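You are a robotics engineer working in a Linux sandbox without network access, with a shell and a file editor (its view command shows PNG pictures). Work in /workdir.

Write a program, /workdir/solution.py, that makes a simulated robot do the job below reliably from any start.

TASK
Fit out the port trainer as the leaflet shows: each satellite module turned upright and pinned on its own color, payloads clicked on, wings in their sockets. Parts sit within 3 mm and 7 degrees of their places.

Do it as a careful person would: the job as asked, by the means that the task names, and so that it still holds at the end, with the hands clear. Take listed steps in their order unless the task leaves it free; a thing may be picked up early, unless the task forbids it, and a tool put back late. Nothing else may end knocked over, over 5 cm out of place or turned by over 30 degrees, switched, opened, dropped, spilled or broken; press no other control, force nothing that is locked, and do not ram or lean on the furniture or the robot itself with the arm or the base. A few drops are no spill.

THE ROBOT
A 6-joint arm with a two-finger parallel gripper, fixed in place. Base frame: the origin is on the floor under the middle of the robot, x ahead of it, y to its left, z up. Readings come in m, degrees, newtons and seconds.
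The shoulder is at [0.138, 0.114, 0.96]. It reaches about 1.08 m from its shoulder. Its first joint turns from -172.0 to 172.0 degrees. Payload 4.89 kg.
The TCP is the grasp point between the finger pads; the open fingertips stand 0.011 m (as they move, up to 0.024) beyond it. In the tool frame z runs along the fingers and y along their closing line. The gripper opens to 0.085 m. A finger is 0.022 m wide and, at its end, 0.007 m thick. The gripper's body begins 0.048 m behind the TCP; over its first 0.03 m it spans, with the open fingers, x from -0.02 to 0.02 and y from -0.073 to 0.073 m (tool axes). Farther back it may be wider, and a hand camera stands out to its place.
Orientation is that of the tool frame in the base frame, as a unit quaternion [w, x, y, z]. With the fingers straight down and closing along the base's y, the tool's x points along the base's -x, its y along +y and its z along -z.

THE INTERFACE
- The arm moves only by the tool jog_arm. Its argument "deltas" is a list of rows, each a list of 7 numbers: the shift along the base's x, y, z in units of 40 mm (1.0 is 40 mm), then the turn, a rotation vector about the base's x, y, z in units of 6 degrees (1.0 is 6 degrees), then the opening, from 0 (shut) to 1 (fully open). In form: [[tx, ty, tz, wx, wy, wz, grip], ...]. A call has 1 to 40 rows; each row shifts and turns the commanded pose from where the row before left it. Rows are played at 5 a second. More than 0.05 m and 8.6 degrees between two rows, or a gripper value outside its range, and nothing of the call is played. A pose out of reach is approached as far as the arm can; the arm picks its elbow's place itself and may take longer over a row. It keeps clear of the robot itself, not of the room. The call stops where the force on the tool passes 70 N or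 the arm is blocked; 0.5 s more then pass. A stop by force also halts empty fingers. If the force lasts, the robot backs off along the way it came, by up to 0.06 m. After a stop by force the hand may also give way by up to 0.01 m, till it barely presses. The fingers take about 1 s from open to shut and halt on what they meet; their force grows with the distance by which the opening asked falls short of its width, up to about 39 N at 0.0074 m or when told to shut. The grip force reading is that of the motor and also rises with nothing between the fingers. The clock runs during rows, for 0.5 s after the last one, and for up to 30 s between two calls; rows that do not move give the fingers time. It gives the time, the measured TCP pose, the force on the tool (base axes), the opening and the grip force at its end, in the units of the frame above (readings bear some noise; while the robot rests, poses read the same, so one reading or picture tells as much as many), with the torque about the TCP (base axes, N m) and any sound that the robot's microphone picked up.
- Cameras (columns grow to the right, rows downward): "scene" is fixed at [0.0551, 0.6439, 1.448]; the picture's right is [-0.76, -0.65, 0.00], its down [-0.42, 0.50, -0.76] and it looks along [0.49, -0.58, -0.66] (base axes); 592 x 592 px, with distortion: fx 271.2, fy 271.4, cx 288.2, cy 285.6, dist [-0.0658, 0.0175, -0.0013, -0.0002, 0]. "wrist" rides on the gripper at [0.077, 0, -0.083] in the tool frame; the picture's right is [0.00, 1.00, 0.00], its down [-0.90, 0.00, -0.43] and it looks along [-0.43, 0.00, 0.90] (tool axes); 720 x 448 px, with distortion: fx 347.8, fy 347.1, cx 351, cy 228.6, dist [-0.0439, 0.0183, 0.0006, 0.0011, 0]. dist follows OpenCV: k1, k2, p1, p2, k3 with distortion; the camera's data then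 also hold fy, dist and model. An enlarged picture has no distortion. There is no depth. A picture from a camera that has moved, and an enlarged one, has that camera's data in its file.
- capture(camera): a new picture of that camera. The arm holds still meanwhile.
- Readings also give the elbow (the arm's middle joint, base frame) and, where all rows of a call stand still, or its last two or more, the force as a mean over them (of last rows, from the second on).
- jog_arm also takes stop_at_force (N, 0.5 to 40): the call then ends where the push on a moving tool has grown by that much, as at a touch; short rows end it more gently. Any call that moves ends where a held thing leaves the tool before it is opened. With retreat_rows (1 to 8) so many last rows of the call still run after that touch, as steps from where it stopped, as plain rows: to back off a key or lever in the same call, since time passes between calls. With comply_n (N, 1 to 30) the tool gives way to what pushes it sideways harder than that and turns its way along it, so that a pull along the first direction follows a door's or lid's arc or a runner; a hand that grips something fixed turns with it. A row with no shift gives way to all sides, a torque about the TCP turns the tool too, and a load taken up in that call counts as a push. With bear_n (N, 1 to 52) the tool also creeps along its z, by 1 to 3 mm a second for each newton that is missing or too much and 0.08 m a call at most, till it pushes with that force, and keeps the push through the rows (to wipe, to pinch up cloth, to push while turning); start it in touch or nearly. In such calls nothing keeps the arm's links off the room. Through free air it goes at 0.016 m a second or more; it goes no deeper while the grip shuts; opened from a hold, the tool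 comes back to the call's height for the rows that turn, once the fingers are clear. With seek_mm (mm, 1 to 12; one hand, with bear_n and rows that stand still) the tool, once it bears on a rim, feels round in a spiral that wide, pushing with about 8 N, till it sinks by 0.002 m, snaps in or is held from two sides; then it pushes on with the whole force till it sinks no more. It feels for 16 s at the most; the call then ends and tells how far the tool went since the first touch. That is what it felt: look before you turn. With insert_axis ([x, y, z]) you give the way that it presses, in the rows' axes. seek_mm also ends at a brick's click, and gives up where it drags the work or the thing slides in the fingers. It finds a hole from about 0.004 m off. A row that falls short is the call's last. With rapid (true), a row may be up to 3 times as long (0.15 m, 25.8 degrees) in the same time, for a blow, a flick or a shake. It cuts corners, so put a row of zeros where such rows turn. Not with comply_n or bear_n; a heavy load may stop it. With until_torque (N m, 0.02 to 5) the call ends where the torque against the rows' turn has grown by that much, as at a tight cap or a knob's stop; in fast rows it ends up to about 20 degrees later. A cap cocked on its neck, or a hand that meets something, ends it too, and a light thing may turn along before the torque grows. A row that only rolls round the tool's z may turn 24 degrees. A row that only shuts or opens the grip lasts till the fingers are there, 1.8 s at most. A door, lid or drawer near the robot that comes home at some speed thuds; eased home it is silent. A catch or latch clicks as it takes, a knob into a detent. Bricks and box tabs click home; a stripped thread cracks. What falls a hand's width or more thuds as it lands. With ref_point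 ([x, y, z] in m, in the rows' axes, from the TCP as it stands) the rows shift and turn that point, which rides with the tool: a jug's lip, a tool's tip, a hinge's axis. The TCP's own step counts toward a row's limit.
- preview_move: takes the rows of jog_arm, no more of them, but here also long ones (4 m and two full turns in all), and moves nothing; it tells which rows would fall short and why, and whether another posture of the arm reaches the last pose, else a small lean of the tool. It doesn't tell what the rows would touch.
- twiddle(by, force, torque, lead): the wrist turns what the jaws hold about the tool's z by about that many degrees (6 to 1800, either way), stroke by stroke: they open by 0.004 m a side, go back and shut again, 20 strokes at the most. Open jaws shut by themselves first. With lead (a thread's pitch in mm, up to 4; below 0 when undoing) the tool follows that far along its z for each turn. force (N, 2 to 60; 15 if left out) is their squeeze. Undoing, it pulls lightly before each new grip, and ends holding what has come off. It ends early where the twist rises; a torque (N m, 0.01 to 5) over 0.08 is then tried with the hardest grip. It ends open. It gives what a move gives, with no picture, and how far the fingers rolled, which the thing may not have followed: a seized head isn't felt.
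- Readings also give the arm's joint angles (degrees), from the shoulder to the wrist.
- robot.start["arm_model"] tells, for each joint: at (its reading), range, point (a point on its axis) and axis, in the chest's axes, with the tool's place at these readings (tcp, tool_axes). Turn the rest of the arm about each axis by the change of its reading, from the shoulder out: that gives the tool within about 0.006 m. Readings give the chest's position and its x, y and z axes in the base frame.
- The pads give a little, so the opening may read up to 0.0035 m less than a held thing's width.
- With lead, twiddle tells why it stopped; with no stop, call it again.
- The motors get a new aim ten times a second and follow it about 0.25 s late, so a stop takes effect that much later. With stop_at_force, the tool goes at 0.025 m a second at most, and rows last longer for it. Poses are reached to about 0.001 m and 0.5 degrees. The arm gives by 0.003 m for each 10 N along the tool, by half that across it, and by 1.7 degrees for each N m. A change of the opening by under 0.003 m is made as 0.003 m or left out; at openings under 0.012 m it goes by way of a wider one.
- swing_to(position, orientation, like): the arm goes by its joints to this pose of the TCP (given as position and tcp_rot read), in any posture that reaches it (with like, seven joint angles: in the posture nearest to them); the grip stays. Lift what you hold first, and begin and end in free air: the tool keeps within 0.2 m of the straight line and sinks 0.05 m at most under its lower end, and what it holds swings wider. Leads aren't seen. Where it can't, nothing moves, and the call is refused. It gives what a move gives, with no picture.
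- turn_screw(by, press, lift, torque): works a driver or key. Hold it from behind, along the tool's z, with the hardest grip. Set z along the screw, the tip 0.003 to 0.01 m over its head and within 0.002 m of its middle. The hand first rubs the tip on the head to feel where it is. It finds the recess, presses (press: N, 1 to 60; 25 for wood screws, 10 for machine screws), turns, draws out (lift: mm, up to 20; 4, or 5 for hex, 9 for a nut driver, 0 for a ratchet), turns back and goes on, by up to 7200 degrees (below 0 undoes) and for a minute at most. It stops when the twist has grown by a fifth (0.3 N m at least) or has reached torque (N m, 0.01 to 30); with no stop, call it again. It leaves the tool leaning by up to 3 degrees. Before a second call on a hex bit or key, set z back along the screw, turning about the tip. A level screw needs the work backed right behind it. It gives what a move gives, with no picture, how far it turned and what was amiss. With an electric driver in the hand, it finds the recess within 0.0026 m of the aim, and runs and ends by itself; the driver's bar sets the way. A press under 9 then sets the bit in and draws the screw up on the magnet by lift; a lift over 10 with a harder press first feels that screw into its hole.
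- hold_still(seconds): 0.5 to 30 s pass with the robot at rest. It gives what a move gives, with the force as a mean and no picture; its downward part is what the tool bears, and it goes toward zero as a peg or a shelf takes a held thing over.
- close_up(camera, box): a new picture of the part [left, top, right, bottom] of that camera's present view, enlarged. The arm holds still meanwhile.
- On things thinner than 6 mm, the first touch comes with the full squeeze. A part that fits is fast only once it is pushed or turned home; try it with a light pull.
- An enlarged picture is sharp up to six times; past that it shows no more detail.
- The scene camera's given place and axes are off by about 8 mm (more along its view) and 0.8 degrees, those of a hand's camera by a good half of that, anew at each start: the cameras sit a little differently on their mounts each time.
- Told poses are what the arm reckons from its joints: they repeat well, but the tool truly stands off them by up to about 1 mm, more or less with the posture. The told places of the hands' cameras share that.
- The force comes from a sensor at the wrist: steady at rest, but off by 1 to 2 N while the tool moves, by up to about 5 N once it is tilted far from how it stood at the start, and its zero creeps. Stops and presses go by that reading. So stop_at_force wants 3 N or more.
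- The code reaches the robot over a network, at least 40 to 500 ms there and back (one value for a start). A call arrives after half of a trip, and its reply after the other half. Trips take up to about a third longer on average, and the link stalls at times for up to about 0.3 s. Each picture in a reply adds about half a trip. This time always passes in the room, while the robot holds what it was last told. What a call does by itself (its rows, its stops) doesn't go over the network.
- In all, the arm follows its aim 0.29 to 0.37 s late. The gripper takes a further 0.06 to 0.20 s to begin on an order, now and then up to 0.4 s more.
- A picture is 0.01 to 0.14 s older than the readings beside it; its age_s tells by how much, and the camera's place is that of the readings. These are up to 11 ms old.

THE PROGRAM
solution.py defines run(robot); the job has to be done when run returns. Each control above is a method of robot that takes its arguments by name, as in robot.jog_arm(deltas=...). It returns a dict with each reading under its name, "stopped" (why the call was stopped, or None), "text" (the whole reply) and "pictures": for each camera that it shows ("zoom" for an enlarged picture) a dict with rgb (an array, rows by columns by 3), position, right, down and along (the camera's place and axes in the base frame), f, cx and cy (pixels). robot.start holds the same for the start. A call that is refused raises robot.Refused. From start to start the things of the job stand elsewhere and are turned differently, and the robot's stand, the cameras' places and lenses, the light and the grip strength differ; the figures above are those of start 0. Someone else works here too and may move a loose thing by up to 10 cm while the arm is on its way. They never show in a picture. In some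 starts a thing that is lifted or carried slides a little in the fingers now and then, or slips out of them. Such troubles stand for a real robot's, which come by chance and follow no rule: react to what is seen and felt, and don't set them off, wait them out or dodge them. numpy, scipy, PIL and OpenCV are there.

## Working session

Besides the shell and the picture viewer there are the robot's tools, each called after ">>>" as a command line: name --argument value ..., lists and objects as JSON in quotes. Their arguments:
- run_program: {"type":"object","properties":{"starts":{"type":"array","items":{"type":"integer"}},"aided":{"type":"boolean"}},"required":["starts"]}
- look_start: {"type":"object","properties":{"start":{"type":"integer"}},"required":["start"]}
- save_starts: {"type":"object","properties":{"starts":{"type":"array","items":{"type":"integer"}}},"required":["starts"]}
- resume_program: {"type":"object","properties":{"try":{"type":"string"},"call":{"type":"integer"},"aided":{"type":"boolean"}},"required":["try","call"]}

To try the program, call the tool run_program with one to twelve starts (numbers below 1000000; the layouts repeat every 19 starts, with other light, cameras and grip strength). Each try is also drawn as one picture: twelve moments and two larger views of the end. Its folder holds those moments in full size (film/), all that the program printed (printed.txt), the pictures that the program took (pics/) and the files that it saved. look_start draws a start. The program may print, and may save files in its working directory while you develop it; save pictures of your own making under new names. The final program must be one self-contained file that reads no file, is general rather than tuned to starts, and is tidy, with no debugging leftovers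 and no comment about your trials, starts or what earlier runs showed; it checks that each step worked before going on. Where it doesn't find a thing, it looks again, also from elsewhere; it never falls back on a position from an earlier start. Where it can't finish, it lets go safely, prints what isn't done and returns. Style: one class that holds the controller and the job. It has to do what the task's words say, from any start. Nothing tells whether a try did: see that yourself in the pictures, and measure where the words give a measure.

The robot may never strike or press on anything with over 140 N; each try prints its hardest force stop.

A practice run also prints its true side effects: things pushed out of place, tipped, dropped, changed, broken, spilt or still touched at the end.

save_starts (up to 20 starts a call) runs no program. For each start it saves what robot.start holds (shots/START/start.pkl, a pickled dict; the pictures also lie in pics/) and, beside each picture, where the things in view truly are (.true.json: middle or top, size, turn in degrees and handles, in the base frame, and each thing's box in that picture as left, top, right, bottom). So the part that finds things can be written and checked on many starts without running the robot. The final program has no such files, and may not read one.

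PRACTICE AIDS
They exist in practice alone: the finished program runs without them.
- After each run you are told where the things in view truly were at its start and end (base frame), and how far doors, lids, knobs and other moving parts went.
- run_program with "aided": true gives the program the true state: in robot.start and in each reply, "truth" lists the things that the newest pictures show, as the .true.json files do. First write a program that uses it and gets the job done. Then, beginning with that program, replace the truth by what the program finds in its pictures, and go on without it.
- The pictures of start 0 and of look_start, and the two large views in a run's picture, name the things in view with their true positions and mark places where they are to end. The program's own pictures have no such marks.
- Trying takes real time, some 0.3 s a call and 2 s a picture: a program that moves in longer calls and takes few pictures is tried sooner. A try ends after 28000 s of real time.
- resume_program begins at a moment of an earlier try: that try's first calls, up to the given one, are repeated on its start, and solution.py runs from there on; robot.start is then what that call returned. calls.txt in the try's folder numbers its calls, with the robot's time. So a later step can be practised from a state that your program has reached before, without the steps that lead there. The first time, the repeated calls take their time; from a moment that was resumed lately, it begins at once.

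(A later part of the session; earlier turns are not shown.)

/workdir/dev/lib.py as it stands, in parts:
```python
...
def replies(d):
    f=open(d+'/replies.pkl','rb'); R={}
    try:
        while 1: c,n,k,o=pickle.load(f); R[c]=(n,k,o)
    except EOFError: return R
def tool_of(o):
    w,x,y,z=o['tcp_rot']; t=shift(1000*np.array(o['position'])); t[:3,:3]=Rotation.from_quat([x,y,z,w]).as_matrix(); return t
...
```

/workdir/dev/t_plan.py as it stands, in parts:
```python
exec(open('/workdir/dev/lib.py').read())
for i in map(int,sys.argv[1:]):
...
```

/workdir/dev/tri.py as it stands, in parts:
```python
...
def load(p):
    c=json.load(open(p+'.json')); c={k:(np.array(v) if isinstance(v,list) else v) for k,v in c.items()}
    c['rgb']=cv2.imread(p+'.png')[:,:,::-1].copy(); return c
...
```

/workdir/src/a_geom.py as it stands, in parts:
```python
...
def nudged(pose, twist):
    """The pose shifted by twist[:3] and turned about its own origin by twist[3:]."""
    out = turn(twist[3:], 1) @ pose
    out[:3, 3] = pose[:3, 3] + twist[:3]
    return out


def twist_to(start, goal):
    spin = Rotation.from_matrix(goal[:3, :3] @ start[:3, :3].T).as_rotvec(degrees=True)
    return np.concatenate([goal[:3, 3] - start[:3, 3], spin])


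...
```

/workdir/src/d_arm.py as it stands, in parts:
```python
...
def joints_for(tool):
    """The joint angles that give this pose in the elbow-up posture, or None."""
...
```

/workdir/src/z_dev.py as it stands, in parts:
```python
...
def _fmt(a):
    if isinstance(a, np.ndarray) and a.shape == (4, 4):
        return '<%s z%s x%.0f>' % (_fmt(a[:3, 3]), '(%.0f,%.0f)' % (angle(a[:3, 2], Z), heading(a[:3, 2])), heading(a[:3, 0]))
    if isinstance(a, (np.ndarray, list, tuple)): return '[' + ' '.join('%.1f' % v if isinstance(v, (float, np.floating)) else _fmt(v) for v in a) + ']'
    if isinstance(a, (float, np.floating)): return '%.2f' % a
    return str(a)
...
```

```bash
cd /workdir && cat > /tmp/t.py <<'EOF'
exec(open('/workdir/dev/lib.py').read())
R=replies('/workdir/runs/007_start0'); st=pickle.load(open('/workdir/shots/0/start.pkl','rb')); cmd=tool_of(st)
for c in R:
    n,k,o=R[c]
    if n!='jog_arm': continue
    for r in k['deltas']: cmd=nudged(cmd,np.array(r[:6])*[40,40,40,6,6,6])
    t=tool_of(o)
    if o['stopped']: cmd=t
    if 48<c<120: print(c,len(k['deltas']),_fmt(np.sum(k['deltas'],0)[:3]*40),'err',_fmt(twist_to(cmd,t)),'dj',np.round(joints_for(t)-joints_for(cmd),2),'STOP' if o['stopped'] else '')
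EOF
python /tmp/t.py | head -44
```

```text
49 3 [0.0 0.0 0.0] err [0.1 -1.0 -0.0 0.1 -0.2 -0.0] dj [-0.06 -0.14  0.35  0.37  0.   -0.02] 
51 13 [14.3 8.9 -62.4] err [-0.0 -0.8 0.1 0.1 -0.1 0.1] dj [-0.07 -0.12  0.28  0.25 -0.09 -0.13] 
52 4 [1.4 0.6 -5.9] err [-0.4 -0.8 0.1 0.1 0.0 0.2] dj [-0.09 -0.16  0.31  0.17 -0.19 -0.25] 
53 3 [0.0 0.0 0.0] err [-0.4 -0.9 0.2 0.2 -0.1 0.2] dj [-0.09 -0.21  0.47  0.38 -0.18 -0.26] 
54 4 [0.0 0.0 25.0] err [0.2 -0.3 -0.3 0.0 -0.0 0.2] dj [-0.04  0.01  0.02  0.04 -0.06 -0.22] 
55 21 [-64.4 58.3 40.6] err [0.3 -0.2 -0.0 -0.1 0.2 0.3] dj [-0.02  0.26 -0.56 -0.47  0.02 -0.28] 
57 13 [0.4 -1.5 -61.2] err [-0.6 0.4 0.3 -0.1 -0.1 0.1] dj [ 0.08 -0.13  0.27  0.21  0.15 -0.05] 
58 8 [0.9 -0.6 -7.3] err [0.0 0.0 0.0 0.0 0.0 0.0] dj [0. 0. 0. 0. 0. 0.] STOP
59 3 [0.0 0.0 0.0] err [-0.1 0.0 -0.2 0.4 0.3 -0.1] dj [-0.13 -0.09  0.14  0.05 -0.51 -0.03] 
60 5 [-6.1 10.8 48.4] err [0.0 0.2 -0.1 0.4 0.3 -0.1] dj [-0.12 -0.04  0.02 -0.01 -0.51 -0.03] 
61 17 [45.1 -78.5 16.6] err [0.1 0.4 0.1 0.1 0.3 0.5] dj [ 0.03  0.86 -1.86 -1.66  0.02 -0.62] 
63 19 [-31.3 54.4 -64.6] err [0.6 0.9 0.2 0.1 -0.1 0.4] dj [ 0.06  0.36 -0.83 -0.64  0.05 -0.43] 
64 3 [-2.6 3.2 -4.4] err [0.4 1.0 0.0 0.4 -0.1 0.2] dj [-0.    0.22 -0.36 -0.21 -0.29 -0.4 ] 
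65 3 [0.0 0.0 0.0] err [0.5 0.8 0.3 0.3 0.1 0.2] dj [-0.01  0.31 -0.62 -0.54 -0.27 -0.36] 
66 4 [0.0 0.0 25.0] err [0.5 1.0 -0.2 0.2 0.0 0.2] dj [ 0.03  0.37 -0.71 -0.52 -0.13 -0.27] 
67 30 [-43.4 -491.5 84.8] err [1.1 0.3 0.1 0.3 0.4 0.1] dj [-0.08  0.07 -0.37 -0.4  -0.35 -0.32] 
69 2 [-0.9 -0.6 -5.8] err [0.5 0.8 0.0 0.3 0.1 -0.0] dj [-0.02  0.02 -0.22 -0.29 -0.32 -0.01] 
70 2 [0.6 -0.5 -3.9] err [1.0 0.3 -0.1 0.0 0.3 0.2] dj [ 0.01  0.12 -0.26 -0.21 -0.03 -0.31] 
71 8 [-0.4 0.5 -7.9] err [0.4 0.9 0.2 0.1 0.1 0.0] dj [ 0.05  0.04 -0.2  -0.28 -0.08  0.03] 
72 26 [0.6 -0.6 -25.3] err [0.0 0.0 0.0 0.0 0.0 0.0] dj [0. 0. 0. 0. 0. 0.] STOP
73 3 [0.0 0.0 0.0] err [0.0 0.0 0.0 0.3 0.3 -0.0] dj [-0.09 -0.02 -0.21 -0.47 -0.35 -0.1 ] 
74 5 [0.0 34.9 35.8] err [-0.2 -0.1 0.1 0.4 0.3 0.1] dj [-0.11 -0.1  -0.03 -0.11 -0.41 -0.41] 
76 40 [-272.1 481.3 -31.0] err [-0.3 0.2 0.0 -0.3 -0.2 0.1] dj [ 0.09  0.14 -0.08  0.15  0.27 -0.24] 
77 3 [0.0 0.0 -20.0] err [-0.2 0.3 0.3 -0.3 -0.2 0.1] dj [ 0.08  0.11 -0.1   0.1   0.27 -0.25] 
79 26 [110.1 -19.4 -65.6] err [-1.3 1.1 0.9 -0.2 -0.1 0.2] dj [ 0.14 -0.05  0.05  0.14  0.06 -0.27] 
80 4 [6.2 -1.6 -3.6] err [-1.5 1.1 0.4 -0.1 0.0 0.4] dj [ 0.1  -0.08  0.18  0.3  -0.19 -0.35] 
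81 3 [0.0 0.0 0.0] err [-1.0 1.3 0.6 -0.4 -0.2 0.3] dj [ 0.17  0.11 -0.1   0.28  0.21 -0.62] 
82 4 [0.0 0.0 25.0] err [-0.7 1.3 0.1 -0.4 -0.2 0.3] dj [ 0.15  0.18 -0.15  0.32  0.2  -0.64] 
83 27 [156.3 -334.5 89.3] err [-1.3 1.6 0.7 -0.2 -0.6 0.2] dj [ 0.17 -0.33  0.57  0.81  0.14 -0.03] 
85 2 [0.4 -1.1 -5.7] err [-1.2 1.6 0.6 -0.1 -0.5 0.4] dj [ 0.15 -0.24  0.38  0.48  0.07 -0.26] 
86 2 [-0.2 0.0 -4.0] err [-0.8 2.2 0.5 0.1 -0.3 0.1] dj [ 0.15 -0.18  0.35  0.53 -0.1   0.09] 
87 8 [-0.4 -0.6 -7.9] err [-0.7 1.9 1.0 -0.3 -0.5 0.3] dj [ 0.23 -0.24  0.28  0.51  0.23 -0.1 ] 
88 26 [-0.2 0.3 -25.5] err [0.0 0.0 0.0 0.0 0.0 0.0] dj [0. 0. 0. 0. 0. 0.] STOP
89 3 [0.0 0.0 0.0] err [0.0 0.0 0.0 0.0 0.0 0.0] dj [0. 0. 0. 0. 0. 0.] 
90 5 [0.5 -25.0 43.3] err [-0.1 -0.5 -0.5 0.0 0.0 0.0] dj [-0.04  0.02  0.05  0.04  0.   -0.05] 
92 19 [-163.4 230.7 -58.2] err [-0.7 0.3 0.1 0.1 -0.2 -0.3] dj [ 0.07 -0.   -0.06 -0.27  0.05  0.58] 
94 19 [38.4 -51.8 -64.4] err [-1.6 0.3 -0.4 0.2 -0.5 -0.2] dj [ 0.14 -0.02  0.34  0.54  0.14  0.41] 
95 4 [3.4 -3.5 -3.7] err [-0.7 0.3 0.4 0.3 -0.1 0.0] dj [ 0.   -0.15  0.25  0.41 -0.2  -0.04] 
96 3 [0.0 0.0 0.0] err [-0.7 0.5 0.5 0.4 -0.1 -0.4] dj [ 0.   -0.15  0.02 -0.22 -0.26  0.51] 
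97 4 [0.0 0.0 25.0] err [-0.8 0.2 -0.4 0.4 -0.1 -0.4] dj [-0.01 -0.08  0.06 -0.08 -0.26  0.49] 
98 28 [38.4 -279.8 84.2] err [-1.1 0.9 0.1 0.2 0.2 0.0] dj [ 0.   -0.14  0.12 -0.22 -0.12  0.05] 
100 2 [-0.8 -1.9 -4.9] err [-0.9 0.6 -0.0 0.2 0.2 -0.3] dj [ 0.08 -0.11  0.14  0.05  0.16  0.47] 
101 2 [-0.2 0.3 -3.9] err [-1.3 0.9 0.2 0.1 0.2 -0.2] dj [ 0.1  -0.18  0.18 -0.02  0.19  0.34] 
102 9 [0.3 -0.3 -8.2] err [-1.4 0.8 0.3 0.0 0.3 -0.1] dj [ 0.08 -0.29  0.13 -0.41  0.14  0.1 ] 
```

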